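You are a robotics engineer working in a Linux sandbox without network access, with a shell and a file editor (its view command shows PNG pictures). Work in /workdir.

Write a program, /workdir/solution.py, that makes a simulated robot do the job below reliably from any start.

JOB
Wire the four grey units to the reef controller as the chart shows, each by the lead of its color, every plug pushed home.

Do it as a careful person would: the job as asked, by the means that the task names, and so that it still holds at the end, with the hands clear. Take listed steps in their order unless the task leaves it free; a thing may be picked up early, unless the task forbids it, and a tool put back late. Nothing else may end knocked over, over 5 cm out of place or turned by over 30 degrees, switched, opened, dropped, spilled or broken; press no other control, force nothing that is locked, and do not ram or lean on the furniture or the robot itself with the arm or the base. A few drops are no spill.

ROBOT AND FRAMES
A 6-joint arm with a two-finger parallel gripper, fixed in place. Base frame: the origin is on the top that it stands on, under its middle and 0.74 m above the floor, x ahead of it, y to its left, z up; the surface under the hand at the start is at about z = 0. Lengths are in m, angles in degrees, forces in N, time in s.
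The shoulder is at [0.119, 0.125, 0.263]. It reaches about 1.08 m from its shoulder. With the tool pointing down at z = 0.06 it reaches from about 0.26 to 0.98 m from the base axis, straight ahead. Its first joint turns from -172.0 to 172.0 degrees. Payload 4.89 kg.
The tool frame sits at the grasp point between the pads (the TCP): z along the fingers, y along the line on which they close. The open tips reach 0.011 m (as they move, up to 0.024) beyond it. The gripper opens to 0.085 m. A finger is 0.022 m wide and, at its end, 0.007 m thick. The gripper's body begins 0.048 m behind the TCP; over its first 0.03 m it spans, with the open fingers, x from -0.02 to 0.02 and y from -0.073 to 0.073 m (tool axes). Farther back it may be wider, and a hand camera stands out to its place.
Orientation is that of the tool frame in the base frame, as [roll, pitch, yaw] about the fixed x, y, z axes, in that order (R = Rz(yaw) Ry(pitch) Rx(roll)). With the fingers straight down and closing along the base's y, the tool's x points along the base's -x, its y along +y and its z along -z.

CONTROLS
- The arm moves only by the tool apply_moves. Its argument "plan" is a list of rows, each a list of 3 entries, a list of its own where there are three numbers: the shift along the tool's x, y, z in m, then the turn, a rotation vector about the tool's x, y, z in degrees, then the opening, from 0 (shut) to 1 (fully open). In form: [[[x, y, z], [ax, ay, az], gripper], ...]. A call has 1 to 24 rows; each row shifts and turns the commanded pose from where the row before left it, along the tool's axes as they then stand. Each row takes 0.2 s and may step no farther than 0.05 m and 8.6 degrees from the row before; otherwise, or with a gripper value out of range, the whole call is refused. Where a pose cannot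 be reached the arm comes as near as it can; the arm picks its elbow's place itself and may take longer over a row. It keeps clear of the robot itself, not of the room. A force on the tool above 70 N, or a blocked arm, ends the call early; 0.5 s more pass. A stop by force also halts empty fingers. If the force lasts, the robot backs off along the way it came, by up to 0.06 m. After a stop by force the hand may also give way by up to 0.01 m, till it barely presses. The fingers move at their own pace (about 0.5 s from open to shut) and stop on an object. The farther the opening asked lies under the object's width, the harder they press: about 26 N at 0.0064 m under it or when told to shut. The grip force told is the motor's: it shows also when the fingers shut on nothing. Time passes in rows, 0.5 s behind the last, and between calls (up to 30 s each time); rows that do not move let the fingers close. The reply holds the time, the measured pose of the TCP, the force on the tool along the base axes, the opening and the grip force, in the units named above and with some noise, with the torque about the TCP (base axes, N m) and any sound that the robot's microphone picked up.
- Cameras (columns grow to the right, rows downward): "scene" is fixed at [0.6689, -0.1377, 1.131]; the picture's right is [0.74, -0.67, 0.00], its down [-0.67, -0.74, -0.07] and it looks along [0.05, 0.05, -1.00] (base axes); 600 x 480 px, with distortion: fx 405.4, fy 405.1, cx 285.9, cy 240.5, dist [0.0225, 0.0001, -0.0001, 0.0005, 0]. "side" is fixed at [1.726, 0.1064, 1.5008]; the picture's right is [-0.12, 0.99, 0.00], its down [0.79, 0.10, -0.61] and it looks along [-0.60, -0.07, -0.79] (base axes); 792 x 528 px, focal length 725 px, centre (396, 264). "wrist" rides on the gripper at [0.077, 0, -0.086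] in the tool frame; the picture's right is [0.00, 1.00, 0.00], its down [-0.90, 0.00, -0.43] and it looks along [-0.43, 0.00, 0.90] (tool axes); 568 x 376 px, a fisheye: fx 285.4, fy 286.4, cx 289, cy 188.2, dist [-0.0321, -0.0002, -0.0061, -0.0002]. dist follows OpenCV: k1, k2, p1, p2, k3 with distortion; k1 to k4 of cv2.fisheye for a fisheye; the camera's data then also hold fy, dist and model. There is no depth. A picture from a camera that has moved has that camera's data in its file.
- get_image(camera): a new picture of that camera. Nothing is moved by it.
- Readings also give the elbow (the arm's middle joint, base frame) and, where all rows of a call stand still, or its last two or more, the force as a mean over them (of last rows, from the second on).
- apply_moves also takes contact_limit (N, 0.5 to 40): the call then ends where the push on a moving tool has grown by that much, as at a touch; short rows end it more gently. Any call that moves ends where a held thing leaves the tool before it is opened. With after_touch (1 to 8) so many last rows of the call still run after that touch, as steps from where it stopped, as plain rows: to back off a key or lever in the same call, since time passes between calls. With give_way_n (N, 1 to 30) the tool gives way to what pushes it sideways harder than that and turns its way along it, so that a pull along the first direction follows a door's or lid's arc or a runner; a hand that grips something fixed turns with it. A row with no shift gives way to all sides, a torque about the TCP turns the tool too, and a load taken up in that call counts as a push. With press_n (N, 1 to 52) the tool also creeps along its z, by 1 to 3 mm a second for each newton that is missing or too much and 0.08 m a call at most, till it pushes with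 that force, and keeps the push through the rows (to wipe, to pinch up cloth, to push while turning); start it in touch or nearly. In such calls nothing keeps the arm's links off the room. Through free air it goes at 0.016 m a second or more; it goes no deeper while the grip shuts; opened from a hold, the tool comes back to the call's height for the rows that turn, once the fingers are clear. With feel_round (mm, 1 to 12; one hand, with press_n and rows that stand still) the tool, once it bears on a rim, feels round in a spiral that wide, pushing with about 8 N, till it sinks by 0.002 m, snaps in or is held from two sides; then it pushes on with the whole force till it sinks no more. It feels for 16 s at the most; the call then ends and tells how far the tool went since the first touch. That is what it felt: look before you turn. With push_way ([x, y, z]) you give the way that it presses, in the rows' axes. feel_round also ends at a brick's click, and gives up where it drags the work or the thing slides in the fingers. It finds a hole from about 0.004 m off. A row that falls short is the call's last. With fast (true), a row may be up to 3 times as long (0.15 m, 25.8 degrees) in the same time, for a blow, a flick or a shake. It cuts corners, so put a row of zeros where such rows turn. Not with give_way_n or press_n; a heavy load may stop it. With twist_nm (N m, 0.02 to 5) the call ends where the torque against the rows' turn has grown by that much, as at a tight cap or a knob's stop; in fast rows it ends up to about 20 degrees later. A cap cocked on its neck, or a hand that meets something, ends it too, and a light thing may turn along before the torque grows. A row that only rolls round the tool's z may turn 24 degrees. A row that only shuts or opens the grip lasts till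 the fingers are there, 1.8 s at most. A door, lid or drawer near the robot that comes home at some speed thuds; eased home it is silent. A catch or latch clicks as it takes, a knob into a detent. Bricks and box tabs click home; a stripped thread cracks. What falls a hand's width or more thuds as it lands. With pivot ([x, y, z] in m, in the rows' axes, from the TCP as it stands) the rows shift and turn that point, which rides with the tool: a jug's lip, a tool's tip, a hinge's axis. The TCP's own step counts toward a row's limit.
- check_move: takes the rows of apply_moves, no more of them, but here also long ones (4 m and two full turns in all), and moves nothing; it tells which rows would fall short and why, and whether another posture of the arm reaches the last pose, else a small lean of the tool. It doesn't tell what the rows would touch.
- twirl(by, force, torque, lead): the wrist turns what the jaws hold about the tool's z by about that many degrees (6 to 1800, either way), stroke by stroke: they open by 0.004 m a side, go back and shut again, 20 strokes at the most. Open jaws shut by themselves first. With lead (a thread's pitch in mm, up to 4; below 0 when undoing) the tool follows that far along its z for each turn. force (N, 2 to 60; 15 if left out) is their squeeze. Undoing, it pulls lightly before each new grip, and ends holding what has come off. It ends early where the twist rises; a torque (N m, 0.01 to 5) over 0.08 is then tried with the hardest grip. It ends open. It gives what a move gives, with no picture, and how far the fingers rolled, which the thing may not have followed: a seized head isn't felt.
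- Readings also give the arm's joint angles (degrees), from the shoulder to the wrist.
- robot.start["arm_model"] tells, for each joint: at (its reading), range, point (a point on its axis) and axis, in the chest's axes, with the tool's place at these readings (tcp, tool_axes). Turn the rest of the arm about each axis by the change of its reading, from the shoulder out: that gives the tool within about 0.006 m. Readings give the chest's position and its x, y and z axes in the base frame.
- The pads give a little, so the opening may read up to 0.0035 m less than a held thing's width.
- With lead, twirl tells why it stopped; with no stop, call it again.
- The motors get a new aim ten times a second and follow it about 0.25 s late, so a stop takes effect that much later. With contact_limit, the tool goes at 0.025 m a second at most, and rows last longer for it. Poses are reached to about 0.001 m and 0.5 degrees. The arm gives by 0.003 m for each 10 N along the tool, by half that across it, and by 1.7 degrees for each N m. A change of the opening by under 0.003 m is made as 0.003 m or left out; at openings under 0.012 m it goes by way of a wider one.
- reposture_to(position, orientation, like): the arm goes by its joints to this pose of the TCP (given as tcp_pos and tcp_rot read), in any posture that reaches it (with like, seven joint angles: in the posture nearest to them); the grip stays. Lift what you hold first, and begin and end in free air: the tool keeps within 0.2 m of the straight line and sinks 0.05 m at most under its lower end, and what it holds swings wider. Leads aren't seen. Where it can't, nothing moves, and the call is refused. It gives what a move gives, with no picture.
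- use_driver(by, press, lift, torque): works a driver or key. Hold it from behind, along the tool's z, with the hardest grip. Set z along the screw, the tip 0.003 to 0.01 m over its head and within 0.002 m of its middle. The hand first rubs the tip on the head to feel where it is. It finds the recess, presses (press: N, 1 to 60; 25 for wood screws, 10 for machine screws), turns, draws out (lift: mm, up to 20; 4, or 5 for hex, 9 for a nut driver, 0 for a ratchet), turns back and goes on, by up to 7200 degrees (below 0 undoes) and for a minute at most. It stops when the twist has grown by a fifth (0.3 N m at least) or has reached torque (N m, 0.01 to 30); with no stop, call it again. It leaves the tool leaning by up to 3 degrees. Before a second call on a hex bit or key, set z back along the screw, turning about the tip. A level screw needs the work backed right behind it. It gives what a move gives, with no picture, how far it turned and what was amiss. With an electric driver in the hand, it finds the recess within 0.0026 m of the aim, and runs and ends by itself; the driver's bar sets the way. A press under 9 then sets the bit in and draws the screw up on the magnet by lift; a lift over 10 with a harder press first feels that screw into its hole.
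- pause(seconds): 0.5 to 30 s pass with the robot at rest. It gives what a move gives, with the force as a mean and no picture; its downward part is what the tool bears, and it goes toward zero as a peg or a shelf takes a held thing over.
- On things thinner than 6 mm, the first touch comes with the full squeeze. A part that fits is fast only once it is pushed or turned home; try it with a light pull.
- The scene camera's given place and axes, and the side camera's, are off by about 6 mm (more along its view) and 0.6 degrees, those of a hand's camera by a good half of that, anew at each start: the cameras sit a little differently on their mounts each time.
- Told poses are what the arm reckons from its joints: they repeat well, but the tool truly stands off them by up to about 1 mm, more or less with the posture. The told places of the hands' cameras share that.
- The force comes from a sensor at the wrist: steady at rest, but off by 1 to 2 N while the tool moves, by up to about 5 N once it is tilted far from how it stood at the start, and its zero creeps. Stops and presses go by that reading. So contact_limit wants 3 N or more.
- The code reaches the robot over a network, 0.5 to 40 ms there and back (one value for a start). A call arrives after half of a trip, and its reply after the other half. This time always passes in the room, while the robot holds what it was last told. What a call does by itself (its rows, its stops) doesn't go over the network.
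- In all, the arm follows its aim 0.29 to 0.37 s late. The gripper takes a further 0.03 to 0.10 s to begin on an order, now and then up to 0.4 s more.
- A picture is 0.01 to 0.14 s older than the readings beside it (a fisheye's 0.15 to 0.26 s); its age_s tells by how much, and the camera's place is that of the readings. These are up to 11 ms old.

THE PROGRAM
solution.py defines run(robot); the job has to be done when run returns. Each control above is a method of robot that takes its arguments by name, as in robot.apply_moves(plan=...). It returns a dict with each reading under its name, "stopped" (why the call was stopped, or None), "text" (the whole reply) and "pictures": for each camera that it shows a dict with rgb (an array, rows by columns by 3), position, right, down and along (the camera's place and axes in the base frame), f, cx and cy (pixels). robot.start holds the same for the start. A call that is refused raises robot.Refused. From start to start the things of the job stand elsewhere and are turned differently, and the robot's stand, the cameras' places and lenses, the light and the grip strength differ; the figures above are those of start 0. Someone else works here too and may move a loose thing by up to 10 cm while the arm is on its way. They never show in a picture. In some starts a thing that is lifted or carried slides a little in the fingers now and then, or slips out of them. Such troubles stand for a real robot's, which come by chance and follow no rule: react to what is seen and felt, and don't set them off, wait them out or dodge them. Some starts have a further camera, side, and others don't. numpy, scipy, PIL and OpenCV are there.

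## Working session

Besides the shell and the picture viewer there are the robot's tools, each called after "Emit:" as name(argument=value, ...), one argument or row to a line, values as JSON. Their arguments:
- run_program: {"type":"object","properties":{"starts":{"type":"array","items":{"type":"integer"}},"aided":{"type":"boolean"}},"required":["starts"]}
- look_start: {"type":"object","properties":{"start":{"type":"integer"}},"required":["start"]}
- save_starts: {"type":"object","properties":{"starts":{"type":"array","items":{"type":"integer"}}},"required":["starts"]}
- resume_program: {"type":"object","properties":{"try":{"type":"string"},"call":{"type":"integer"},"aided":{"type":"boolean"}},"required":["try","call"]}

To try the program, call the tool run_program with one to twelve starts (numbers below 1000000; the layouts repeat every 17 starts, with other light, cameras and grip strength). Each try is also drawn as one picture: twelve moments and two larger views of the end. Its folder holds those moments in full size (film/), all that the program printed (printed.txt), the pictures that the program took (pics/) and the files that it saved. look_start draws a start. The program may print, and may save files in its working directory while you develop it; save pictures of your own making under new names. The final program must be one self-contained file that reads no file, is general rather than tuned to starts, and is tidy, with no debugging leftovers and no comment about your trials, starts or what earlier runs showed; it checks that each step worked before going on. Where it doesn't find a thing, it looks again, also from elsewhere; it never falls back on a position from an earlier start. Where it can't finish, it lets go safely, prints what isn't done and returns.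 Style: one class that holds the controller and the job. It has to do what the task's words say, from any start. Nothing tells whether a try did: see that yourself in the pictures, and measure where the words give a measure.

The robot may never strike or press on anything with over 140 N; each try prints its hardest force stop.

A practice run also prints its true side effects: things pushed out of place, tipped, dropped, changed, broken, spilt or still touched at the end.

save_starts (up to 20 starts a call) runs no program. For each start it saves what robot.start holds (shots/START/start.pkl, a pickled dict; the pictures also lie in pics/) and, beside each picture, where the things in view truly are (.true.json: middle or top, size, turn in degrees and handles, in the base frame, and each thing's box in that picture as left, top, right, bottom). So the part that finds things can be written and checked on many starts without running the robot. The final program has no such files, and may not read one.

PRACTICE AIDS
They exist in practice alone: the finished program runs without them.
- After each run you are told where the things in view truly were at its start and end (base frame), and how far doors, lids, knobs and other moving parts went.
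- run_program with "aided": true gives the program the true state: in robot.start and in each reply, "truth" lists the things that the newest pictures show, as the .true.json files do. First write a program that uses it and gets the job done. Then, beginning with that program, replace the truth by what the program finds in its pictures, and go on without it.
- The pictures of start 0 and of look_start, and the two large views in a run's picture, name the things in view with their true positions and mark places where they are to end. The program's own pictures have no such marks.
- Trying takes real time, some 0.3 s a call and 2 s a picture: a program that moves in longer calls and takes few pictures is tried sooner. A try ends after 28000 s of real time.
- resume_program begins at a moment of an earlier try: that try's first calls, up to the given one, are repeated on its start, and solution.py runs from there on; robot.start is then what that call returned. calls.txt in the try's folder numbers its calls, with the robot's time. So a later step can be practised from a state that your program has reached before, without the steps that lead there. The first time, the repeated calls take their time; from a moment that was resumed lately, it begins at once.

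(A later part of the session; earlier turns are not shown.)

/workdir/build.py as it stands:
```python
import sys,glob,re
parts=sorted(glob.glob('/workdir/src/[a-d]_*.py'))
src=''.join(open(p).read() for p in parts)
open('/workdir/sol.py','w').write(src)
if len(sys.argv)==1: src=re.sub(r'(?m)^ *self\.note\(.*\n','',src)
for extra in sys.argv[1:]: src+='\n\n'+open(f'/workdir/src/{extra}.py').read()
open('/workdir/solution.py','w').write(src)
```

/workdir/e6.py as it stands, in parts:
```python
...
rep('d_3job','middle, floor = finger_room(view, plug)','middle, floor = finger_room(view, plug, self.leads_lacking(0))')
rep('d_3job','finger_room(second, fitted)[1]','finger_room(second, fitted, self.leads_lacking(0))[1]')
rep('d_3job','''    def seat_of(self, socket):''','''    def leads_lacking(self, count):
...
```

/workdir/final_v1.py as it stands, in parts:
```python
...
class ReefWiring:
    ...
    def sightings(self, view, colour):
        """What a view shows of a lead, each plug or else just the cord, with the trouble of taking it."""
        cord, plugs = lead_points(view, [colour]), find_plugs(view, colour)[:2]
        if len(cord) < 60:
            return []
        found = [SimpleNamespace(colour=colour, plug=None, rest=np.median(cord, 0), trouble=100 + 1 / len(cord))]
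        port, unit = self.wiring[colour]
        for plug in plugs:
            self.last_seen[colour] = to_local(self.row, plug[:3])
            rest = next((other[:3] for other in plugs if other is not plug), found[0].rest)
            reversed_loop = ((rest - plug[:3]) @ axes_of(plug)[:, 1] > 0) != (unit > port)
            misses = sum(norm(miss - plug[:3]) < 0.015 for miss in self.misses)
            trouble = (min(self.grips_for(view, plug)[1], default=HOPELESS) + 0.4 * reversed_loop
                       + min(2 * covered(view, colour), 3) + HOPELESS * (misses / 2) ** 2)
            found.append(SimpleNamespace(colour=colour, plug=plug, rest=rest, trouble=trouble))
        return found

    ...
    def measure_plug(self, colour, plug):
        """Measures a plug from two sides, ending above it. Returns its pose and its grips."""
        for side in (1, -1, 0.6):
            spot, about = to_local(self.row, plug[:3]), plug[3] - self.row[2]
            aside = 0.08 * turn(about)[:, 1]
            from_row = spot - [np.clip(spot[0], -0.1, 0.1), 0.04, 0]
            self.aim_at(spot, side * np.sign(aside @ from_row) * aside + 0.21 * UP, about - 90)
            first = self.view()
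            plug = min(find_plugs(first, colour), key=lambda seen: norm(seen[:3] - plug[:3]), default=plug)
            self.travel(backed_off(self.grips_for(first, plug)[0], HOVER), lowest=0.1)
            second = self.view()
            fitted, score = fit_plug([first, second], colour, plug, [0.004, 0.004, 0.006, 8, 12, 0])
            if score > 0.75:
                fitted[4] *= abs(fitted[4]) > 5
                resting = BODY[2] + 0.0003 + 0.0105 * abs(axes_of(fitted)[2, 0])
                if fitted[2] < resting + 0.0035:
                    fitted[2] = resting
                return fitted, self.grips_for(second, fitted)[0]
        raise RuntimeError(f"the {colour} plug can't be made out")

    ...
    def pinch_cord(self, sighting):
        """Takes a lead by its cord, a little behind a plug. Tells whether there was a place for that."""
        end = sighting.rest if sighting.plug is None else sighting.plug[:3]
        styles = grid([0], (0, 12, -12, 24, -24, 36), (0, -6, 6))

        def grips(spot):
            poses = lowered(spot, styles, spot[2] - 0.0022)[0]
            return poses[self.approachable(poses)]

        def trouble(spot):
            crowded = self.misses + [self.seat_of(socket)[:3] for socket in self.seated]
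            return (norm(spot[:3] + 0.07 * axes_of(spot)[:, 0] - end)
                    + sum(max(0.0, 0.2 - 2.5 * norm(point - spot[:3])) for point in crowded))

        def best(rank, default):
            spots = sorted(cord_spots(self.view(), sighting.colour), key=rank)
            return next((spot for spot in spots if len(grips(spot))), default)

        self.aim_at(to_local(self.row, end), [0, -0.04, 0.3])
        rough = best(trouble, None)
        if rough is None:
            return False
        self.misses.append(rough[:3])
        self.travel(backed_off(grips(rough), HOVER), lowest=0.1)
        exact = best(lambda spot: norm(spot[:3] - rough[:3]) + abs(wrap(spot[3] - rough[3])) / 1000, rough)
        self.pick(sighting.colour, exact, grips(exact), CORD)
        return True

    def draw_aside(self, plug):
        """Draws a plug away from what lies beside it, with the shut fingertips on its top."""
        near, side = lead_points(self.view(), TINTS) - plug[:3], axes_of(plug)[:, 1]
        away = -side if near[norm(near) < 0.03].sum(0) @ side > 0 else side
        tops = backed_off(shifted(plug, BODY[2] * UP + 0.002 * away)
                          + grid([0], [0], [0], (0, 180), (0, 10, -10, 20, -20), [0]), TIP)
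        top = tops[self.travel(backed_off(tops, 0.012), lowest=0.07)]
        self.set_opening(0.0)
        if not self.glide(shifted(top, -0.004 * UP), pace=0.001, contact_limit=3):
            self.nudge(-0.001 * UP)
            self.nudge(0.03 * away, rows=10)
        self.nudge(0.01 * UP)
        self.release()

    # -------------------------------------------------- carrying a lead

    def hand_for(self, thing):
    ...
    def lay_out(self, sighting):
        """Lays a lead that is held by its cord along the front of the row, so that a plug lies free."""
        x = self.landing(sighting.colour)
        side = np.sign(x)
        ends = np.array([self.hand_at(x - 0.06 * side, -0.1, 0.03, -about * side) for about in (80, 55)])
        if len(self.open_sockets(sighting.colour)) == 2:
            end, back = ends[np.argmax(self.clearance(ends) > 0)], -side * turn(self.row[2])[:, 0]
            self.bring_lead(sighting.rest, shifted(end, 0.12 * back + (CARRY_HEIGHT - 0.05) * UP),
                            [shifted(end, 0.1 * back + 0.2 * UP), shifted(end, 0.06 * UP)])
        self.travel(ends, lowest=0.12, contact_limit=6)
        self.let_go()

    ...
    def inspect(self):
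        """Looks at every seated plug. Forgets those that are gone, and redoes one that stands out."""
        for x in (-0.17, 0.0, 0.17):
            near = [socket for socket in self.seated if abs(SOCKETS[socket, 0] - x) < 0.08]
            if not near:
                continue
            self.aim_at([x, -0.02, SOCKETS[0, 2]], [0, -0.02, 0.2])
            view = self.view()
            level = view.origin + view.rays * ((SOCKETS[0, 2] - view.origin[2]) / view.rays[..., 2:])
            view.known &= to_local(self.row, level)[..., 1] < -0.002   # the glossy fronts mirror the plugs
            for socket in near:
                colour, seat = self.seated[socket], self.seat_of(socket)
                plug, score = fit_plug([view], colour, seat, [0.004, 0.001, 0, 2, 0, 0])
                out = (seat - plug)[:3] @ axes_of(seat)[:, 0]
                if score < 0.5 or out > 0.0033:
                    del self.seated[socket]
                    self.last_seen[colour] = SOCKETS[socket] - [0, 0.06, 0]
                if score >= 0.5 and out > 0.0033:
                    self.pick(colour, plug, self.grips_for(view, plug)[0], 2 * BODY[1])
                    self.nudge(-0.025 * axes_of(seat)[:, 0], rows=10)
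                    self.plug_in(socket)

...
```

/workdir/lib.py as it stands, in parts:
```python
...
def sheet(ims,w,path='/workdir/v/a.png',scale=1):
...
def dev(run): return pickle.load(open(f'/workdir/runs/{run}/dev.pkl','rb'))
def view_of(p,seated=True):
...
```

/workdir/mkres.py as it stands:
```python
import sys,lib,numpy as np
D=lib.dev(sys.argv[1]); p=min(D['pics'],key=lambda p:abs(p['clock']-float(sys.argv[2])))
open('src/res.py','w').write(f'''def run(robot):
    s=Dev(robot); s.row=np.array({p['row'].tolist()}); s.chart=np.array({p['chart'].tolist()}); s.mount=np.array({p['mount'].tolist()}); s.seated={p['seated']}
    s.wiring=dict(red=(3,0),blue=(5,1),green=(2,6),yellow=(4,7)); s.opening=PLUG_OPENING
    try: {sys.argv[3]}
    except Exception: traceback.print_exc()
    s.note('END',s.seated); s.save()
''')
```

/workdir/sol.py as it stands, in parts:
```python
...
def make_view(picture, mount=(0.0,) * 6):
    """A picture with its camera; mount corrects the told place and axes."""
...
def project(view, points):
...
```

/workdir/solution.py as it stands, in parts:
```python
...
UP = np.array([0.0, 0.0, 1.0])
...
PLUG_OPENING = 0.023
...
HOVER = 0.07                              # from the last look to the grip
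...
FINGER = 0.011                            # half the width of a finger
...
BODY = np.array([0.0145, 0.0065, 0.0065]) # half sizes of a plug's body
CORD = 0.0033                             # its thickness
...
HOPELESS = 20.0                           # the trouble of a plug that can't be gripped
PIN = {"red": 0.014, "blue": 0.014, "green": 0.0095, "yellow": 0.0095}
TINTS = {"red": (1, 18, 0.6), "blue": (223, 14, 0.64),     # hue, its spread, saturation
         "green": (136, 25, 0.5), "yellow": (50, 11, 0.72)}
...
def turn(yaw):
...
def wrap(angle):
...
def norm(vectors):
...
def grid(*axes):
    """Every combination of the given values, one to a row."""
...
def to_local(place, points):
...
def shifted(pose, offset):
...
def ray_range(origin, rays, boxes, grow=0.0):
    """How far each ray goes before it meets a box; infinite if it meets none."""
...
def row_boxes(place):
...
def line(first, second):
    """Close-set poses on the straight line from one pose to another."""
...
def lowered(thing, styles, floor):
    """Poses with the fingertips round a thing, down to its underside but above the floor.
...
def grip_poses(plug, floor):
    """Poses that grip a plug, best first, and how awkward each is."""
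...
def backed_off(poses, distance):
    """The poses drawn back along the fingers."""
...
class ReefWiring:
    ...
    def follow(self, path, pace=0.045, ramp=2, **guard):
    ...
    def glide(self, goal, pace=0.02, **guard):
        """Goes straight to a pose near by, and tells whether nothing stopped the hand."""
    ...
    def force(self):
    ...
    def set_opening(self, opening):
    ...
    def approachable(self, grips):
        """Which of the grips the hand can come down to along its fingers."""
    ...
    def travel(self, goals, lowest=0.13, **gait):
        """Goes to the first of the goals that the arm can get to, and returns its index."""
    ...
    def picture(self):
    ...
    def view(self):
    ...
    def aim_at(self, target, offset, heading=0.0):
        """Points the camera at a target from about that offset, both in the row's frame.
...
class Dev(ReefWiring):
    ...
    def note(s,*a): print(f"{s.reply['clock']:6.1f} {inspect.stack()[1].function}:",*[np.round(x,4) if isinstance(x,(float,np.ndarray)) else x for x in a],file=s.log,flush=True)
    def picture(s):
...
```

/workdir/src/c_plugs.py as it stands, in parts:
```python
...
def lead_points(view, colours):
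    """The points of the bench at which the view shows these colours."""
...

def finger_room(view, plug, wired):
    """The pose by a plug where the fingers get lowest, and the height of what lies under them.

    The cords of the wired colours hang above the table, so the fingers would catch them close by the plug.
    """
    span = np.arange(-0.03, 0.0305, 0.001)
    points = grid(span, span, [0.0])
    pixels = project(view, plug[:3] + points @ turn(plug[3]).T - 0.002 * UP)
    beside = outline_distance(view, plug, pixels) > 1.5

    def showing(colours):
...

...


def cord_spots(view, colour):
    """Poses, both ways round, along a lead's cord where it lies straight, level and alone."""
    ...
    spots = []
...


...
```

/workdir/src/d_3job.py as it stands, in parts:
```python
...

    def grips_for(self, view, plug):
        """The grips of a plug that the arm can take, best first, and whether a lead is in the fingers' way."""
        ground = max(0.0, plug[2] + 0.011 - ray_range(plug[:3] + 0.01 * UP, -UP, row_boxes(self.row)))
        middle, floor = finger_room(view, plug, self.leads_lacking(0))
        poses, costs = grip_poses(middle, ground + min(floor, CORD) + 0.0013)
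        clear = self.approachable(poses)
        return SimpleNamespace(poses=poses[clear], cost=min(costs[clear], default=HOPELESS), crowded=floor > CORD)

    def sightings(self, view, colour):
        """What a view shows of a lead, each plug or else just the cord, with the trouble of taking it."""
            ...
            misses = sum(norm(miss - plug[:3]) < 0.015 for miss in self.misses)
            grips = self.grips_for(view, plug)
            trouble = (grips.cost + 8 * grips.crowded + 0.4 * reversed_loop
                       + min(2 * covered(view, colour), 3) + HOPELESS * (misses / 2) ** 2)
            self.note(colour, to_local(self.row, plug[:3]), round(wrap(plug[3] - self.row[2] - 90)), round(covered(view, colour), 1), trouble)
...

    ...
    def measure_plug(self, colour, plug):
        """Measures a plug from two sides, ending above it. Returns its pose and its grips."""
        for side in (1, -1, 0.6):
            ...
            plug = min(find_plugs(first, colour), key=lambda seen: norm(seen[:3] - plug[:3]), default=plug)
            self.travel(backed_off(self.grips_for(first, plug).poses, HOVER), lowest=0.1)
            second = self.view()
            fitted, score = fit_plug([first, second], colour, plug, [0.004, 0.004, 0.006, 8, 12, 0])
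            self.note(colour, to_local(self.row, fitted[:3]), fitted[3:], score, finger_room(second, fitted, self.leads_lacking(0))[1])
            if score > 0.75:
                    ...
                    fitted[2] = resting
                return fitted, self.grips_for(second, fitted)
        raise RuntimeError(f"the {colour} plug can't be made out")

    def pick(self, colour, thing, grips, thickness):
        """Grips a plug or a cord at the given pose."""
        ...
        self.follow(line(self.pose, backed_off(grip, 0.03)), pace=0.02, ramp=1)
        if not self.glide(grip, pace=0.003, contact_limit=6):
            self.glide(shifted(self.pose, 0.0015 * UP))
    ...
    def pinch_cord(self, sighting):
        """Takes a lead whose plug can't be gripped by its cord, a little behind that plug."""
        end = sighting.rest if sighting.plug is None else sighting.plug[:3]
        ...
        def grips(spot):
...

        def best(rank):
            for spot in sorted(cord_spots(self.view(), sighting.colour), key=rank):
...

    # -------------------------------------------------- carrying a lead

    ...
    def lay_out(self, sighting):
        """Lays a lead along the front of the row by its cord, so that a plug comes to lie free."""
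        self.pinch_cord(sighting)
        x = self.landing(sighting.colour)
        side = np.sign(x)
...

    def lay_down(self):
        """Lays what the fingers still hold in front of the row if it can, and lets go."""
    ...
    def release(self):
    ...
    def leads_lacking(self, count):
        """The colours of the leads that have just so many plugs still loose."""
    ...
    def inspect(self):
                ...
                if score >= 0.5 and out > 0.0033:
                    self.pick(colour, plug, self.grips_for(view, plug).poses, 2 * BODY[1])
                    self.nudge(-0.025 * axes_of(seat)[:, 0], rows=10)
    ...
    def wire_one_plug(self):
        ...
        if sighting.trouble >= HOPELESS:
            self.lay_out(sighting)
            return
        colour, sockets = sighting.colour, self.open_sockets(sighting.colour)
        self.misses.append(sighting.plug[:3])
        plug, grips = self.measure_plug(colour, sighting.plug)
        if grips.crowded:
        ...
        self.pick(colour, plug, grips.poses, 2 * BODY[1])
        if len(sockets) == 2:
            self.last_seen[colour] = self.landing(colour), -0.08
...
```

View /workdir/v/a.png

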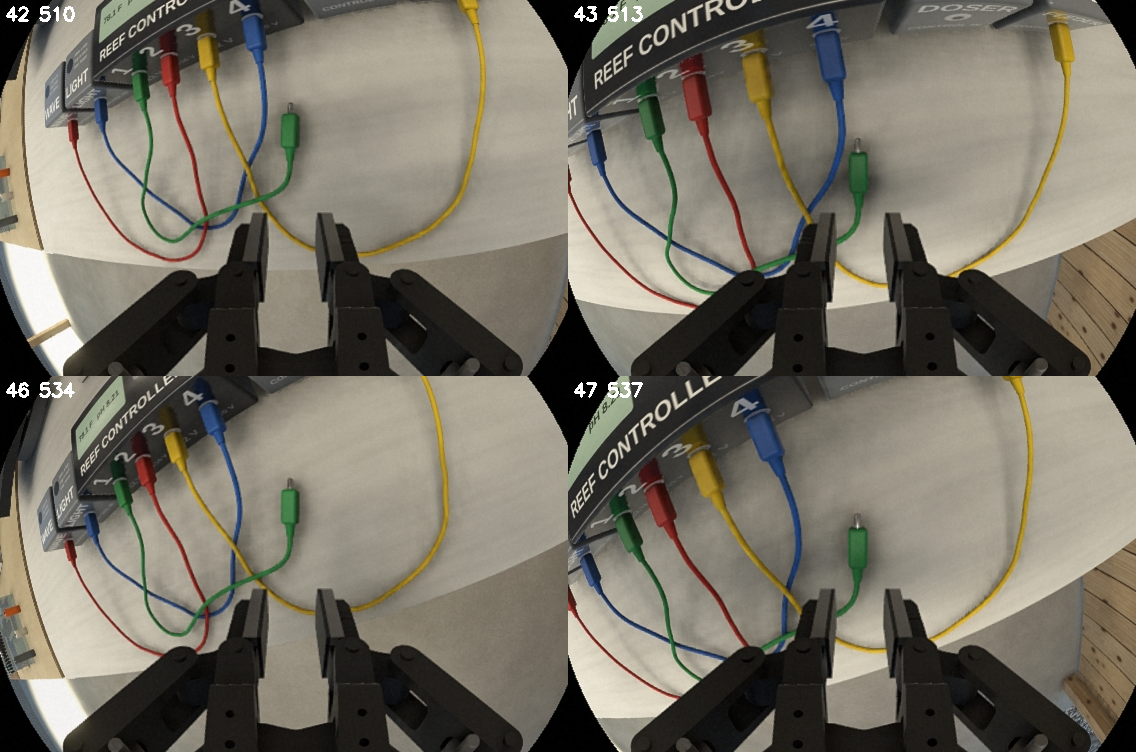

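```bash
cd /workdir && cat ed.py && cp -r src /tmp/src_v2 && grep -n "def finger_room" src/*.py && python - <<'E'
import re
def edit(p,pairs):
    s=open(p).read()
    for a,b in pairs:
        if isinstance(a,tuple):
            i=s.index(a[0]); j=s.index(a[1],i); s=s[:i]+b+s[j:]
        else:
            assert s.count(a)==1,a; s=s.replace(a,b)
    open(p,'w').write(s)
v1=open('final_v1.py').read(); i=v1.index('def finger_room'); j=v1.index('def cord_spots')
edit('src/c_plugs.py',[(('def finger_room','def cord_spots'),v1[i:j]+'''def free_side(view, plug, colours):
    """The way across a plug that leads away from these colours close beside it; zero if there are none."""
    along, across, _ = ((lead_points(view, colours) - plug[:3]) @ turn(plug[3])).T
    beside = across[(np.abs(along) < 0.02) & (np.abs(across) < 0.024)]
    return -np.sign(beside.sum()) * (len(beside) > 10) * turn(plug[3])[:, 1]


''')])
edit('src/d_3job.py',[
(('    def grips_for','    def sightings'),'''    def grips_for(self, view, plug):
        """The clear grips of a plug, best first, and how awkward each is."""
        ground = max(0.0, plug[2] + 0.011 - ray_range(plug[:3] + 0.01 * UP, -UP, row_boxes(self.row)))
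        middle, floor = finger_room(view, plug)
        poses, costs = grip_poses(middle, ground + floor + 0.0013)
        clear = self.approachable(poses)
        return poses[clear], costs[clear]

'''),
('''            grips = self.grips_for(view, plug)
            trouble = (grips.cost + 8 * grips.crowded + 0.4 * reversed_loop
''','''            trouble = (min(self.grips_for(view, plug)[1], default=HOPELESS) + 0.4 * reversed_loop
'''),
('Returns its pose and its grips."""','Returns its pose and the last view."""'),
('self.grips_for(first, plug).poses','self.grips_for(first, plug)[0]'),
('finger_room(second, fitted, self.leads_lacking(0))[1]','finger_room(second, fitted)[1]'),
('return fitted, self.grips_for(second, fitted)','return fitted, second'),
(('    def pick(','        if not self.glide(grip, pace'),'''    def part_cords(self, plug, grip, away):
        """Brings the shut fingers over a plug from its free side and opens them, to keep a hanging cord out."""
        over = lowered(plug, grip[None, 3:] - plug[3:], plug[2] + BODY[2] + 0.002)[0][0]
        beside = shifted(over, 0.011 * away)
        self.set_opening(0.0)
        for pose in (backed_off(beside, 0.04), beside, over):
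            self.follow(line(self.pose, pose), pace=0.004, ramp=1, contact_limit=6)
        self.note(away, self.pose, self.force(), self.picture() is None)
        self.set_opening(PLUG_OPENING)
        self.note(self.picture() is None)

    def pick(self, colour, thing, grips, thickness, away=(0, 0, 0)):
        """Grips a plug or a cord at the given pose; the way away from a cord that hangs by it may be given."""
        grip = grips[self.travel(backed_off(grips, HOVER), lowest=0.07)]
        if any(away):
            self.part_cords(thing, grip, away)
        else:
            self.follow(line(self.pose, backed_off(grip, 0.03)), pace=0.02, ramp=1)
'''),
('''        """Takes a lead whose plug can't be gripped by its cord, a little behind that plug."""''',
 '''        """Takes a lead by its cord, a little behind a plug. Tells whether there was a place for that."""'''),
(('        def best(rank):','    # -------------------------------------------------- carrying'),'''        def best(rank, default):
            spots = sorted(cord_spots(self.view(), sighting.colour), key=rank)
            return next((spot for spot in spots if len(grips(spot))), default)

        self.aim_at(to_local(self.row, end), [0, -0.04, 0.3])
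        rough = best(trouble, None)
        if rough is None:
            return False
        self.misses.append(rough[:3])
        self.travel(backed_off(grips(rough), HOVER), lowest=0.1)
        exact = best(lambda spot: norm(spot[:3] - rough[:3]) + abs(wrap(spot[3] - rough[3])) / 1000, rough)
        self.note(to_local(self.row, end), to_local(self.row, rough[:3]), to_local(self.row, exact[:3]))
        self.pick(sighting.colour, exact, grips(exact), CORD)
        return True

    def push_back(self, plug):
        """Pushes a plug back by its pin with the shut fingertips, out from beside another."""
        ahead = (BODY[0] + max(PIN.values()) + FINGER + 0.005) * turn(plug[3])[:, 0]
        middle = np.r_[plug[:3] + 0.003 * free_side(self.view(), plug, TINTS), plug[3], 0, 0]
        ends = lowered(middle, grid((0, 180), (0, 10, -10, 20, -20), [0]), 0.002)[0]
        ends = ends[self.approachable(ends) & self.approachable(ends + np.r_[ahead, 0, 0, 0])]
        end = ends[self.travel(backed_off(ends + np.r_[ahead, 0, 0, 0], 0.03), lowest=0.07)]
        self.set_opening(0.0)
        for pose in (shifted(end, ahead), end):
            self.follow(line(self.pose, pose), pace=0.003, ramp=1, contact_limit=5)
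        self.note(self.pose, self.force())
        self.glide(backed_off(self.pose, 0.03))
        self.release()

'''),
('''        """Lays a lead along the front of the row by its cord, so that a plug comes to lie free."""
        self.pinch_cord(sighting)
''','''        """Lays a lead that is held by its cord along the front of the row, so that a plug lies free."""
'''),
('self.grips_for(view, plug).poses','self.grips_for(view, plug)[0]'),
('''            self.lay_out(sighting)
            return
''','''            self.free_plug(sighting)
            return
'''),
('''    def lay_down(self):''','''    def free_plug(self, sighting):
        """Shifts a lead whose plugs can't be gripped where they lie."""
        if self.pinch_cord(sighting):
            self.lay_out(sighting)
        elif sighting.plug is not None:
            self.misses.clear()
            self.push_back(sighting.plug)

    def lay_down(self):'''),
(('        plug, grips = self.measure_plug','        if len(sockets) == 2:'),'''        plug, view = self.measure_plug(colour, sighting.plug)
        self.pick(colour, plug, self.grips_for(view, plug)[0], 2 * BODY[1],
                  free_side(view, plug, self.leads_lacking(0)))
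'''),
])
E
python build.py dev full && python mkres.py 028_start176448 507.7 "s.last_seen['green']=(0.138,-0.08); s.wire_all()" && cat src/res.py && python build.py dev res && grep -n "def shifted" -A4 solution.py; head -3 runs/026_start17/log.txt; grep -n " 38[0-9]\.. s" runs/026_start17/calls.txt;  grep -n " 48[0-9]\.. s" runs/025_start680005/calls.txt
```

```text
def rep(f,a,b):
    p='/workdir/src/'+f+'.py'; s=open(p).read(); assert s.count(a)==1,(f,s.count(a),a[:60]); open(p,'w').write(s.replace(a,b))
def setdef(f,name,new):
    import re
    p='/workdir/src/'+f+'.py'; s=open(p).read()
    m=re.search(r'^( *)def '+name+r'\(',s,re.M); ind=len(m.group(1)); L=s[m.start():].split('\n'); n=1
    while n<len(L) and (not L[n].strip() or len(L[n])-len(L[n].lstrip())>ind): n+=1
    while not L[n-1].strip(): n-=1
    old='\n'.join(L[:n]); new=new.strip('\n')
    if not new: old+='\n\n' if ind else '\n\n\n'
    assert old in s; open(p,'w').write(s.replace(old,new))
src/c_plugs.py:134:def finger_room(view, plug, wired):
def run(robot):
    s=Dev(robot); s.row=np.array([0.6436325802076853, 0.007465566471441919, 45.00167180125597]); s.chart=np.array([0.4067494266118655, 0.29541139781744324, 40.300000000000054]); s.mount=np.array([-0.0009998273742909884, 0.001597963584309532, -0.003734627939500678, -0.0028616318781040043, 0.003021972609920395, 0.0006896348678789927]); s.seated={5: 'blue', 1: 'blue', 4: 'yellow', 7: 'yellow', 3: 'red', 0: 'red', 2: 'green'}
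    s.wiring=dict(red=(3,0),blue=(5,1),green=(2,6),yellow=(4,7)); s.opening=PLUG_OPENING
    try: s.last_seen['green']=(0.138,-0.08); s.wire_all()
    except Exception: traceback.print_exc()
    s.note('END',s.seated); s.save()
102:def shifted(pose, offset):
103-    return np.r_[pose[:3] + offset, pose[3:]]
104-
105-
106-def box(place, centre, half, lean=0.0):
 388.6 picture: pic 0 wire_one_plug/choose_plug
 388.6 sightings: blue [0.3663 0.1171 0.0067] 27 0.0 8.7123
 388.6 sightings: blue [0.3499 0.1033 0.0067] 48 0.0 9.1243
217:217 381.3 s apply_moves
218:218 383.0 s apply_moves
219:219 383.2 s check_move
220:220 386.6 s apply_moves
221:221 386.6 s get_image
222:222 386.8 s check_move
223:223 388.6 s apply_moves
224:224 388.6 s get_image
225:225 389.4 s check_move
279:279 480.3 s apply_moves
280:280 481.7 s apply_moves
281:281 483.4 s apply_moves
282:282 483.6 s check_move
283:283 486.0 s apply_moves
284:284 486.0 s get_image
285:285 486.2 s check_move
286:286 487.7 s apply_moves
287:287 487.7 s get_image
288:288 488.4 s check_move
```

Emit:
resume_program(
  try="028_start176448",
  call=290,
)

```text
start 176448: the program crashed; ended at 505 s after 0 calls; force stops 0; side effects: none; picture: runs/029_start176448/film.png
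truly, at the start (base frame, m): red control lead middle [0.423, -0.249, 0.003]; red plug middle [0.278, -0.254, 0.007], turned 63.0 degrees; red plug middle [0.342, -0.129, 0.007], turned 63.0 degrees; blue control lead middle [0.836, 0.348, 0.003]; blue plug middle [0.722, 0.347, 0.007], turned 77.0 degrees; blue plug middle [0.735, 0.4, 0.007], turned 77.0 degrees; green control lead middle [0.316, -0.116, 0.003]; green plug middle [0.268, -0.066, 0.007], turned 75.0 degrees; green plug middle [0.282, -0.014, 0.007], turned 75.0 degrees; yellow control lead middle [0.93, 0.269, 0.003]; yellow plug middle [0.789, 0.29, 0.007], turned 52.0 degrees; yellow plug middle [0.875, 0.401, 0.007], turned 52.0 degrees; wiring chart middle [0.375, 0.256, 0.133], turned 40.0 degrees
truly, at the end (base frame, m): red control lead middle [0.655, -0.169, 0.017]; red plug middle [0.499, -0.156, 0.042], turned 45.0 degrees; red plug middle [0.637, -0.017, 0.042], turned 45.0 degrees; blue control lead middle [0.693, -0.096, 0.018]; blue plug middle [0.555, -0.099, 0.042], turned 45.0 degrees; blue plug middle [0.697, 0.043, 0.042], turned 45.0 degrees; green control lead middle [0.697, -0.12, 0.017]; green plug middle [0.61, -0.048, 0.041], turned 46.0 degrees; green plug middle [0.752, -0.011, 0.008], turned 35.0 degrees; yellow control lead middle [0.816, -0.007, 0.016]; yellow plug middle [0.669, 0.011, 0.042], turned 45.0 degrees; yellow plug middle [0.808, 0.151, 0.042], turned 45.0 degrees; wiring chart middle [0.409, 0.294, 0.133], turned 40.0 degrees
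Traceback (most recent call last):
  File "solution.py", line 1408, in run
    s=Dev(robot); s.row=np.array([0.6436325802076853, 0.007465566471441919, 45.00167180125597]); s.chart=np.array([0.4067494266118655, 0.29541139781744324, 40.300000000000054]); s.mount=np.array([-0.0009998273742909884, 0.001597963584309532, -0.003734627939500678, -0.0028616318781040043, 0.003021972609920395, 0.0006896348678789927]); s.seated={5: 'blue', 1: 'blue', 4: 'yellow', 7: 'yellow', 3: 'red', 0: 'red', 2: 'green'}
  File "solution.py", line 1380, in __init__
    super().__init__(robot); s.pics=[]; s.log=open('log.txt','w'); s.calls=0
    ~~~~~~~~~~~~~~~~^^^^^^^
  File "solution.py", line 716, in __init__
    self.arm = measure_arm(robot.start)
               ~~~~~~~~~~~^^^^^^^^^^^^^
  File "solution.py", line 375, in measure_arm
    model, camera = start["arm_model"], make_view(start["pictures"]["wrist"])
                                                  ~~~~~~~~~~~~~~~~~^^^^^^^^^
KeyError: 'wrist'
```

Emit:
resume_program(
  try="028_start176448",
  call=293,
)

```text
start 176448: the program ran to its end; ended at 571 s after 45 calls; force stops 0; side effects: none; picture: runs/030_start176448/film.png
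truly, at the start (base frame, m): red control lead middle [0.423, -0.249, 0.003]; red plug middle [0.278, -0.254, 0.007], turned 63.0 degrees; red plug middle [0.342, -0.129, 0.007], turned 63.0 degrees; blue control lead middle [0.836, 0.348, 0.003]; blue plug middle [0.722, 0.347, 0.007], turned 77.0 degrees; blue plug middle [0.735, 0.4, 0.007], turned 77.0 degrees; green control lead middle [0.316, -0.116, 0.003]; green plug middle [0.268, -0.066, 0.007], turned 75.0 degrees; green plug middle [0.282, -0.014, 0.007], turned 75.0 degrees; yellow control lead middle [0.93, 0.269, 0.003]; yellow plug middle [0.789, 0.29, 0.007], turned 52.0 degrees; yellow plug middle [0.875, 0.401, 0.007], turned 52.0 degrees; wiring chart middle [0.375, 0.256, 0.133], turned 40.0 degrees
truly, at the end (base frame, m): red control lead middle [0.655, -0.17, 0.017]; red plug middle [0.499, -0.156, 0.042], turned 45.0 degrees; red plug middle [0.637, -0.017, 0.042], turned 45.0 degrees; blue control lead middle [0.693, -0.096, 0.019]; blue plug middle [0.555, -0.099, 0.042], turned 45.0 degrees; blue plug middle [0.697, 0.043, 0.042], turned 45.0 degrees; green control lead middle [0.733, -0.049, 0.027]; green plug middle [0.61, -0.048, 0.041], turned 46.0 degrees; green plug middle [0.752, 0.094, 0.043], turned 45.0 degrees; yellow control lead middle [0.817, -0.007, 0.016]; yellow plug middle [0.669, 0.011, 0.042], turned 45.0 degrees; yellow plug middle [0.808, 0.151, 0.042], turned 45.0 degrees
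```

```bash
cd /workdir && head -16 runs/030_start176448/log.txt | cut -c1-200; python - <<'E'
import lib
D=lib.dev('030_start176448'); lib.sheet([p['p']['rgb'] for p in D['pics'][2:6]],2)
E
```

```text
 509.4 picture: pic 0 wire_one_plug/choose_plug
 509.4 sightings: green [ 0.0633 -0.0887  0.0069] -11 0.2 1.0091
 512.3 picture: pic 1 wire_one_plug/measure_plug
 514.9 picture: pic 2 wire_one_plug/measure_plug
 514.9 measure_plug: green [ 0.064  -0.0895  0.0088] [124.7463  -3.3827   0.    ] 0.941 0.0033
 525.8 picture: pic 3 wire_one_plug/pick/part_cords
 525.8 part_cords: [ 0.8217  0.5699 -0.    ] [  0.7543  -0.0132   0.041  124.9      8.      -0.    ] [0.3 0.1 0.2] False
 527.3 picture: pic 4 wire_one_plug/pick/part_cords
 527.3 part_cords: False
 530.7 pick: green [0. 8. 0.] [-0.1779 -0.0336  0.0046] [ 1.0106  0.     23.671 ] 0.0132 [ 0.2 -0.1  0.6]
 540.7 picture: pic 5 wire_one_plug/plug_in/in_hand
 540.7 plug_in: inhand None
 543.5 push_home: 9.2 [-2.5 -1.4  2.1]
 544.8 push_home: 7.5 [-2.3 -3.6  1.7]
 546.1 push_home: 6.5 [-1.6 -6.2  0.9]
 548.8 push_home: 4.4 [ 0.7 -6.6 -0.1]
```

View /workdir/v/a.png

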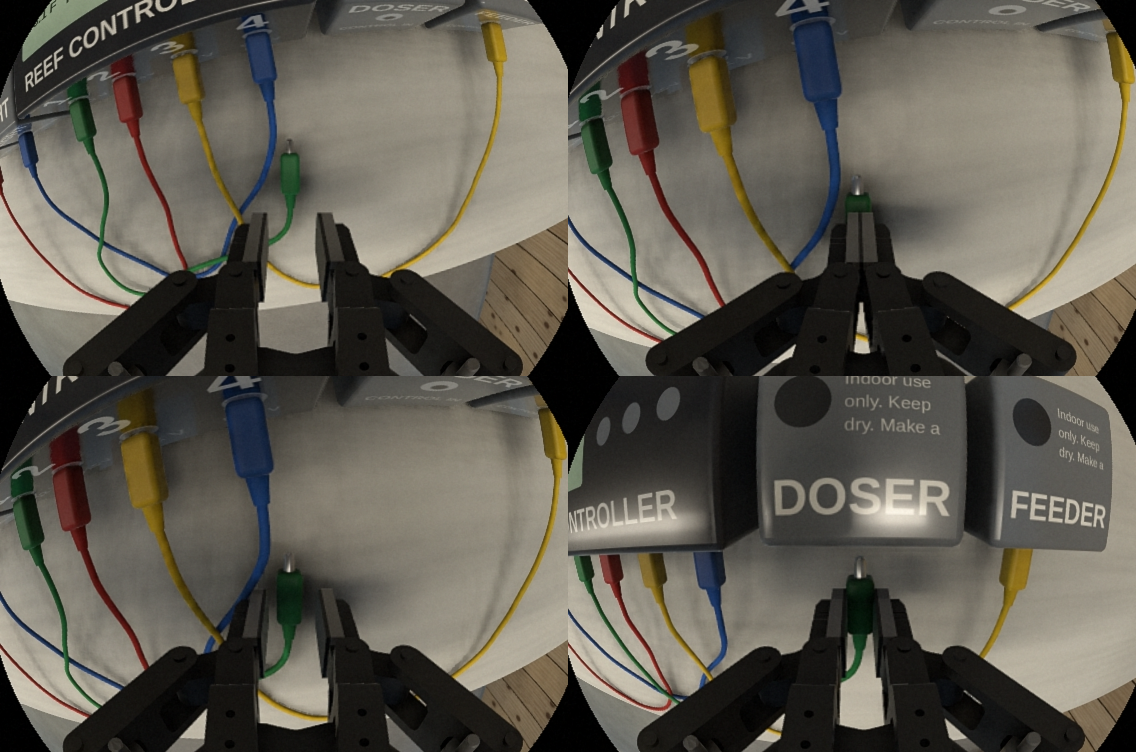

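```bash
cd /workdir && python mkres.py 025_start680005 487.7 "s.last_seen['green']=(0.138,-0.08); s.wire_all()" && python build.py dev res
```

```text
(no output)
```

Emit:
resume_program(
  try="025_start680005",
  call=284,
)

```text
start 680005: the program ran to its end; ended at 545 s after 45 calls; force stops 0; side effects: none; picture: runs/031_start680005/film.png
truly, at the start (base frame, m): red control lead middle [0.423, -0.249, 0.003]; red plug middle [0.278, -0.254, 0.007], turned 63.0 degrees; red plug middle [0.342, -0.129, 0.007], turned 63.0 degrees; blue control lead middle [0.836, 0.348, 0.003]; blue plug middle [0.722, 0.347, 0.007], turned 77.0 degrees; blue plug middle [0.735, 0.4, 0.007], turned 77.0 degrees; green control lead middle [0.316, -0.116, 0.003]; green plug middle [0.268, -0.066, 0.007], turned 75.0 degrees; green plug middle [0.282, -0.014, 0.007], turned 75.0 degrees; yellow control lead middle [0.93, 0.269, 0.003]; yellow plug middle [0.789, 0.29, 0.007], turned 52.0 degrees; yellow plug middle [0.875, 0.401, 0.007], turned 52.0 degrees; wiring chart middle [0.375, 0.256, 0.133], turned 40.0 degrees
truly, at the end (base frame, m): red control lead middle [0.654, -0.17, 0.017]; red plug middle [0.498, -0.156, 0.042], turned 45.0 degrees; red plug middle [0.638, -0.017, 0.042], turned 45.0 degrees; blue control lead middle [0.692, -0.098, 0.019]; blue plug middle [0.555, -0.099, 0.042], turned 45.0 degrees; blue plug middle [0.697, 0.042, 0.042], turned 44.0 degrees; green control lead middle [0.732, -0.05, 0.024]; green plug middle [0.61, -0.048, 0.041], turned 46.0 degrees; green plug middle [0.752, 0.094, 0.041], turned 45.0 degrees; yellow control lead middle [0.818, -0.006, 0.017]; yellow plug middle [0.669,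 0.011, 0.042], turned 45.0 degrees; yellow plug middle [0.808, 0.151, 0.042], turned 45.0 degrees
```

```bash
cd /workdir && grep -v "push_home\|inspect" runs/031_start680005/log.txt | cut -c1-200; python - <<'E'
import lib
D=lib.dev('031_start680005'); lib.sheet([p['p']['rgb'] for p in D['pics'][2:6]],2,scale=0.8)
E
python mkres.py 026_start17 388.6 "s.wiring=dict(blue=(5,1)); s.last_seen['blue']=(0.36,0.11); [s.insist(s.wire_one_plug) for _ in range(4) if s.open_sockets('blue')]" && python build.py dev res
```

```text
 487.7 picture: pic 0 wire_one_plug/choose_plug
 487.7 sightings: green [ 0.0628 -0.088   0.0069] -10 0.1 0.7637
 490.5 picture: pic 1 wire_one_plug/measure_plug
 492.9 picture: pic 2 wire_one_plug/measure_plug
 492.9 measure_plug: green [ 0.0635 -0.0885  0.0094] [126.0374  -6.3632   0.    ] 0.9373 0.0033
 503.6 picture: pic 3 wire_one_plug/pick/part_cords
 503.6 part_cords: [ 0.8086  0.5883 -0.    ] [  0.7504  -0.0109   0.0412 126.1937   1.8     -0.1999] [ 0.1  0.4 -0.1] False
 505.0 picture: pic 4 wire_one_plug/pick/part_cords
 505.0 part_cords: False
 508.5 pick: green [0. 8. 0.] [-0.0412 -0.0001 -0.2043] [ 1.093  -0.     20.9782] 0.0132 [0.1 0.2 0. ]
 518.1 picture: pic 5 wire_one_plug/plug_in/in_hand
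 518.1 plug_in: inhand None
 532.4 apply: None ['heard: snap'] [  0.7541   0.092    0.0625 135.       7.3      0.    ] [12.3, -11.1, -0.4]
 545.4 run: END {3: 'red', 0: 'red', 5: 'blue', 1: 'blue', 2: 'green', 4: 'yellow', 7: 'yellow', 6: 'green'}
```

View /workdir/v/a.png

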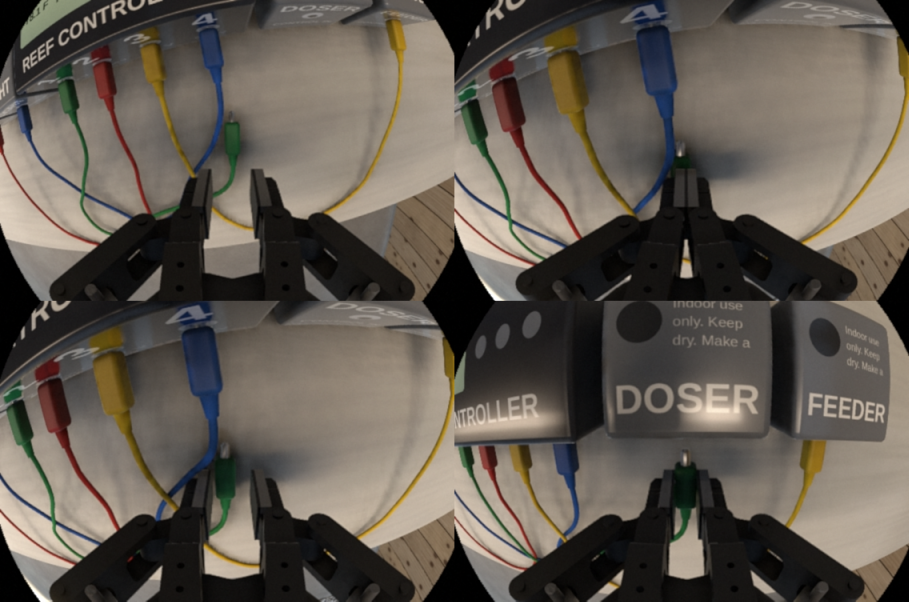

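Emit:
resume_program(
  try="026_start17",
  call=221,
)

```text
start 17: the program ran to its end; ended at 629 s after 157 calls; force stops 0; side effects: none; picture: runs/032_start17/film.png
truly, at the start (base frame, m): red control lead middle [0.419, -0.316, 0.003]; red plug middle [0.283, -0.267, 0.007], turned 41.0 degrees; red plug middle [0.388, -0.174, 0.007], turned 41.0 degrees; blue control lead middle [0.875, 0.282, 0.003]; blue plug middle [0.783, 0.347, 0.007], turned 41.0 degrees; blue plug middle [0.823, 0.383, 0.007], turned 41.0 degrees; green control lead middle [0.348, -0.186, 0.003]; green plug middle [0.28, -0.098, 0.007], turned 24.0 degrees; green plug middle [0.33, -0.076, 0.007], turned 24.0 degrees; yellow control lead middle [0.984, 0.238, 0.003]; yellow plug middle [0.842, 0.247, 0.007], turned 57.0 degrees; yellow plug middle [0.918, 0.365, 0.007], turned 57.0 degrees; wiring chart middle [0.407, 0.236, 0.133], turned 38.0 degrees
truly, at the end (base frame, m): red control lead middle [0.419, -0.316, 0.003]; red plug middle [0.283, -0.267, 0.007], turned 41.0 degrees; red plug middle [0.388, -0.174, 0.007], turned 41.0 degrees; blue control lead middle [0.89, 0.304, 0.006]; blue plug middle [0.789, 0.315, 0.009], turned -84.0 degrees; blue plug middle [0.783, 0.336, 0.007], turned -116.0 degrees; green control lead middle [0.348, -0.186, 0.003]; green plug middle [0.28, -0.098, 0.007], turned 24.0 degrees; green plug middle [0.33, -0.076, 0.007], turned 24.0 degrees; yellow control lead middle [0.814, -0.007, 0.018]; yellow plug middle [0.669, 0.011, 0.043], turned 45.0 degrees; yellow plug middle [0.808, 0.151, 0.043], turned 45.0 degrees; wiring chart middle [0.433, 0.266, 0.133], turned 38.0 degrees
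```

```bash
cd /workdir && grep -v "push_home\|inspect" runs/032_start17/log.txt | cut -c1-220
```

```text
 388.6 picture: pic 0 wire_one_plug/choose_plug
 388.6 sightings: blue [0.3504 0.1033 0.0067] 47 0.0 20.4
 388.6 sightings: blue [0.3666 0.1171 0.0067] 27 0.0 20.0
 392.1 picture: pic 1 pinch_cord/best
 392.1 picture: pic 2 free_plug/push_back
 404.6 push_back: [  0.8202   0.3515   0.0272 161.701   -0.2     -0.3   ] [-2.4  0.9  3.7]
 413.5 picture: pic 3 wire_one_plug/choose_plug
 413.5 sightings: blue [0.3704 0.0893 0.0068] -121 0.0 20.4
 416.9 picture: pic 4 pinch_cord/best
 416.9 picture: pic 5 free_plug/push_back
 431.0 push_back: [   0.8388    0.3292    0.0277 -165.6695  -10.0002    0.3939] [-0.3  0.   1. ]
 440.8 picture: pic 6 wire_one_plug/choose_plug
 443.0 picture: pic 7 wire_one_plug/choose_plug
 448.6 picture: pic 8 wire_one_plug/choose_plug
 452.3 picture: pic 9 wire_one_plug/choose_plug
 455.8 picture: pic 10 wire_one_plug/choose_plug
 459.1 picture: pic 11 wire_one_plug/choose_plug
 462.4 picture: pic 12 wire_one_plug/choose_plug
 462.4 sightings: blue [0.3426 0.0967 0.0065] 175 0.0 0.7897
 471.0 picture: pic 13 wire_one_plug/measure_plug
 481.5 picture: pic 14 wire_one_plug/choose_plug
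 483.8 picture: pic 15 wire_one_plug/choose_plug
 489.6 picture: pic 16 wire_one_plug/choose_plug
 493.3 picture: pic 17 wire_one_plug/choose_plug
 496.8 picture: pic 18 wire_one_plug/choose_plug
 500.1 picture: pic 19 wire_one_plug/choose_plug
 503.5 picture: pic 20 wire_one_plug/choose_plug
 503.5 sightings: blue [0.3427 0.0965 0.0065] 176 0.0 5.7858
 512.0 picture: pic 21 wire_one_plug/measure_plug
 522.4 picture: pic 22 wire_one_plug/choose_plug
 524.6 picture: pic 23 wire_one_plug/choose_plug
 530.4 picture: pic 24 wire_one_plug/choose_plug
 534.1 picture: pic 25 wire_one_plug/choose_plug
 537.6 picture: pic 26 wire_one_plug/choose_plug
 540.9 picture: pic 27 wire_one_plug/choose_plug
 544.2 picture: pic 28 wire_one_plug/choose_plug
 544.2 sightings: blue [0.3431 0.0963 0.0064] 179 0.0 20.7964
 548.4 picture: pic 29 pinch_cord/best
 548.4 picture: pic 30 free_plug/push_back
 566.3 push_back: [  0.8185   0.3126   0.0275 -45.9    -10.       0.    ] [-1.   0.2  0.4]
 580.4 picture: pic 31 wire_one_plug/choose_plug
 582.7 picture: pic 32 wire_one_plug/choose_plug
 582.7 sightings: blue [0.4533 0.     0.0065] 40 0.0 20.0
 585.7 picture: pic 33 pinch_cord/best
 585.7 picture: pic 34 free_plug/push_back
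 588.5 picture: pic 35 wire_one_plug/choose_plug
 591.1 picture: pic 36 wire_one_plug/choose_plug
 596.8 picture: pic 37 wire_one_plug/choose_plug
 600.5 picture: pic 38 wire_one_plug/choose_plug
 603.9 picture: pic 39 wire_one_plug/choose_plug
 607.2 picture: pic 40 wire_one_plug/choose_plug
 607.2 sightings: blue [0.355  0.1195 0.0065] -116 0.0 20.0
 610.2 picture: pic 41 pinch_cord/best
 610.2 picture: pic 42 free_plug/push_back
 623.9 push_back: [   0.8104    0.3411    0.0261 -161.1      -0.       -0.    ] [-0.9  0.1  0.6]
 628.7 run: END {4: 'yellow', 7: 'yellow'}
```

```bash
cd /workdir && python - <<'E'
import lib,cv2,numpy as np
from sol import *
D=lib.dev('032_start17'); ims=[]
for k in (0,1,3,4,6,12,13,29,31,32,40,41):
    p=D['pics'][k]; v=make_view(p['p'],p['mount']); c=np.clip(project(v,np.array([0.84,0.32,0.])),[90,70],[568-90,376-70]).astype(int)
    im=cv2.resize(p['p']['rgb'][c[1]-70:c[1]+70,c[0]-90:c[0]+90],None,fx=2,fy=2,interpolation=cv2.INTER_CUBIC); cv2.putText(im,str(k),(5,20),0,0.6,(255,0,0),2); ims.append(im)
lib.sheet(ims,4)
E
```

```text
(no output)
```

View /workdir/v/a.png

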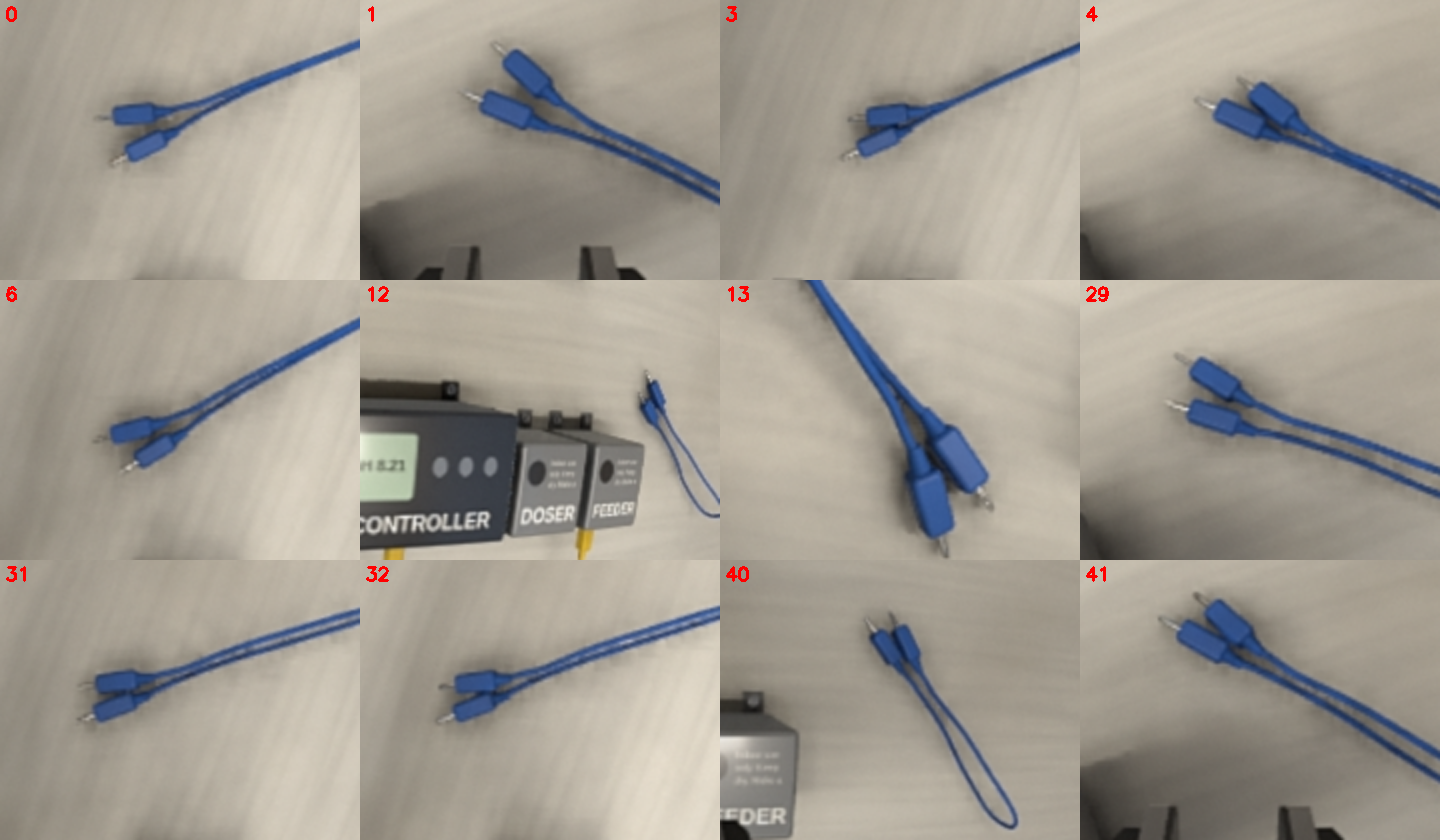

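```bash
cd /workdir && cat > t30.py <<'E'
import lib,cv2,numpy as np
from sol import *
def spots2(view,colour,R=0.014):
    own, every = lead_points(view, [colour]), lead_points(view, TINTS)
    spots = []
    for point in own[np.unique(own // 0.01, axis=0, return_index=True)[1]]:
        near = every[norm(every - point) < R]
        if len(near) > 10:
            _, spread, ways = np.linalg.svd((near - near.mean(0)) / len(near) ** 0.5, full_matrices=False)
            if spread[0] > 0.45*R and spread[1] < 0.0018 and abs(ways[0, 2]) < 0.3:
                heading = np.degrees(np.arctan2(ways[0, 1], ways[0, 0]))
                spots += [np.r_[near.mean(0), heading + about, 0, 0] for about in (0, 180)]
    return spots
D=lib.dev('032_start17'); ims=[]
for k in (1,4,29,41):
    p=D['pics'][k]; v=lib.view_of(p); im=cv2.resize(p['p']['rgb'],None,fx=2,fy=2,interpolation=cv2.INTER_CUBIC)
    for R,c,r in((0.011,(0,200,0),3),(0.014,(255,0,0),6)):
        S=spots2(v,'blue',R); print(k,R,[s[:2].round(3).tolist() for s in S[::2]])
        for s in S[::2]: cv2.circle(im,tuple((2*project(v,s[:3])).astype(int).tolist()),r,c,1)
    c=np.clip(2*project(v,np.array([0.89,0.3,0.])),[300,150],[1136-300,752-150]).astype(int); ims.append(im[c[1]-150:c[1]+150,c[0]-300:c[0]+300])
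lib.sheet(ims,2)
E
python t30.py
```

```text
1 0.011 [[0.85, 0.342]]
1 0.014 []
4 0.011 []
4 0.014 []
29 0.011 [[0.84, 0.326], [0.92, 0.336], [0.93, 0.337], [0.939, 0.339], [0.94, 0.339], [0.942, 0.339], [0.95, 0.34], [0.96, 0.329], [0.961, 0.342], [0.97, 0.33], [0.97, 0.344], [0.981, 0.345], [0.99, 0.346]]
29 0.014 []
41 0.011 [[0.923, 0.338], [0.93, 0.338], [0.941, 0.337], [0.951, 0.337], [0.961, 0.336], [0.971, 0.336], [0.98, 0.335]]
41 0.014 []
```

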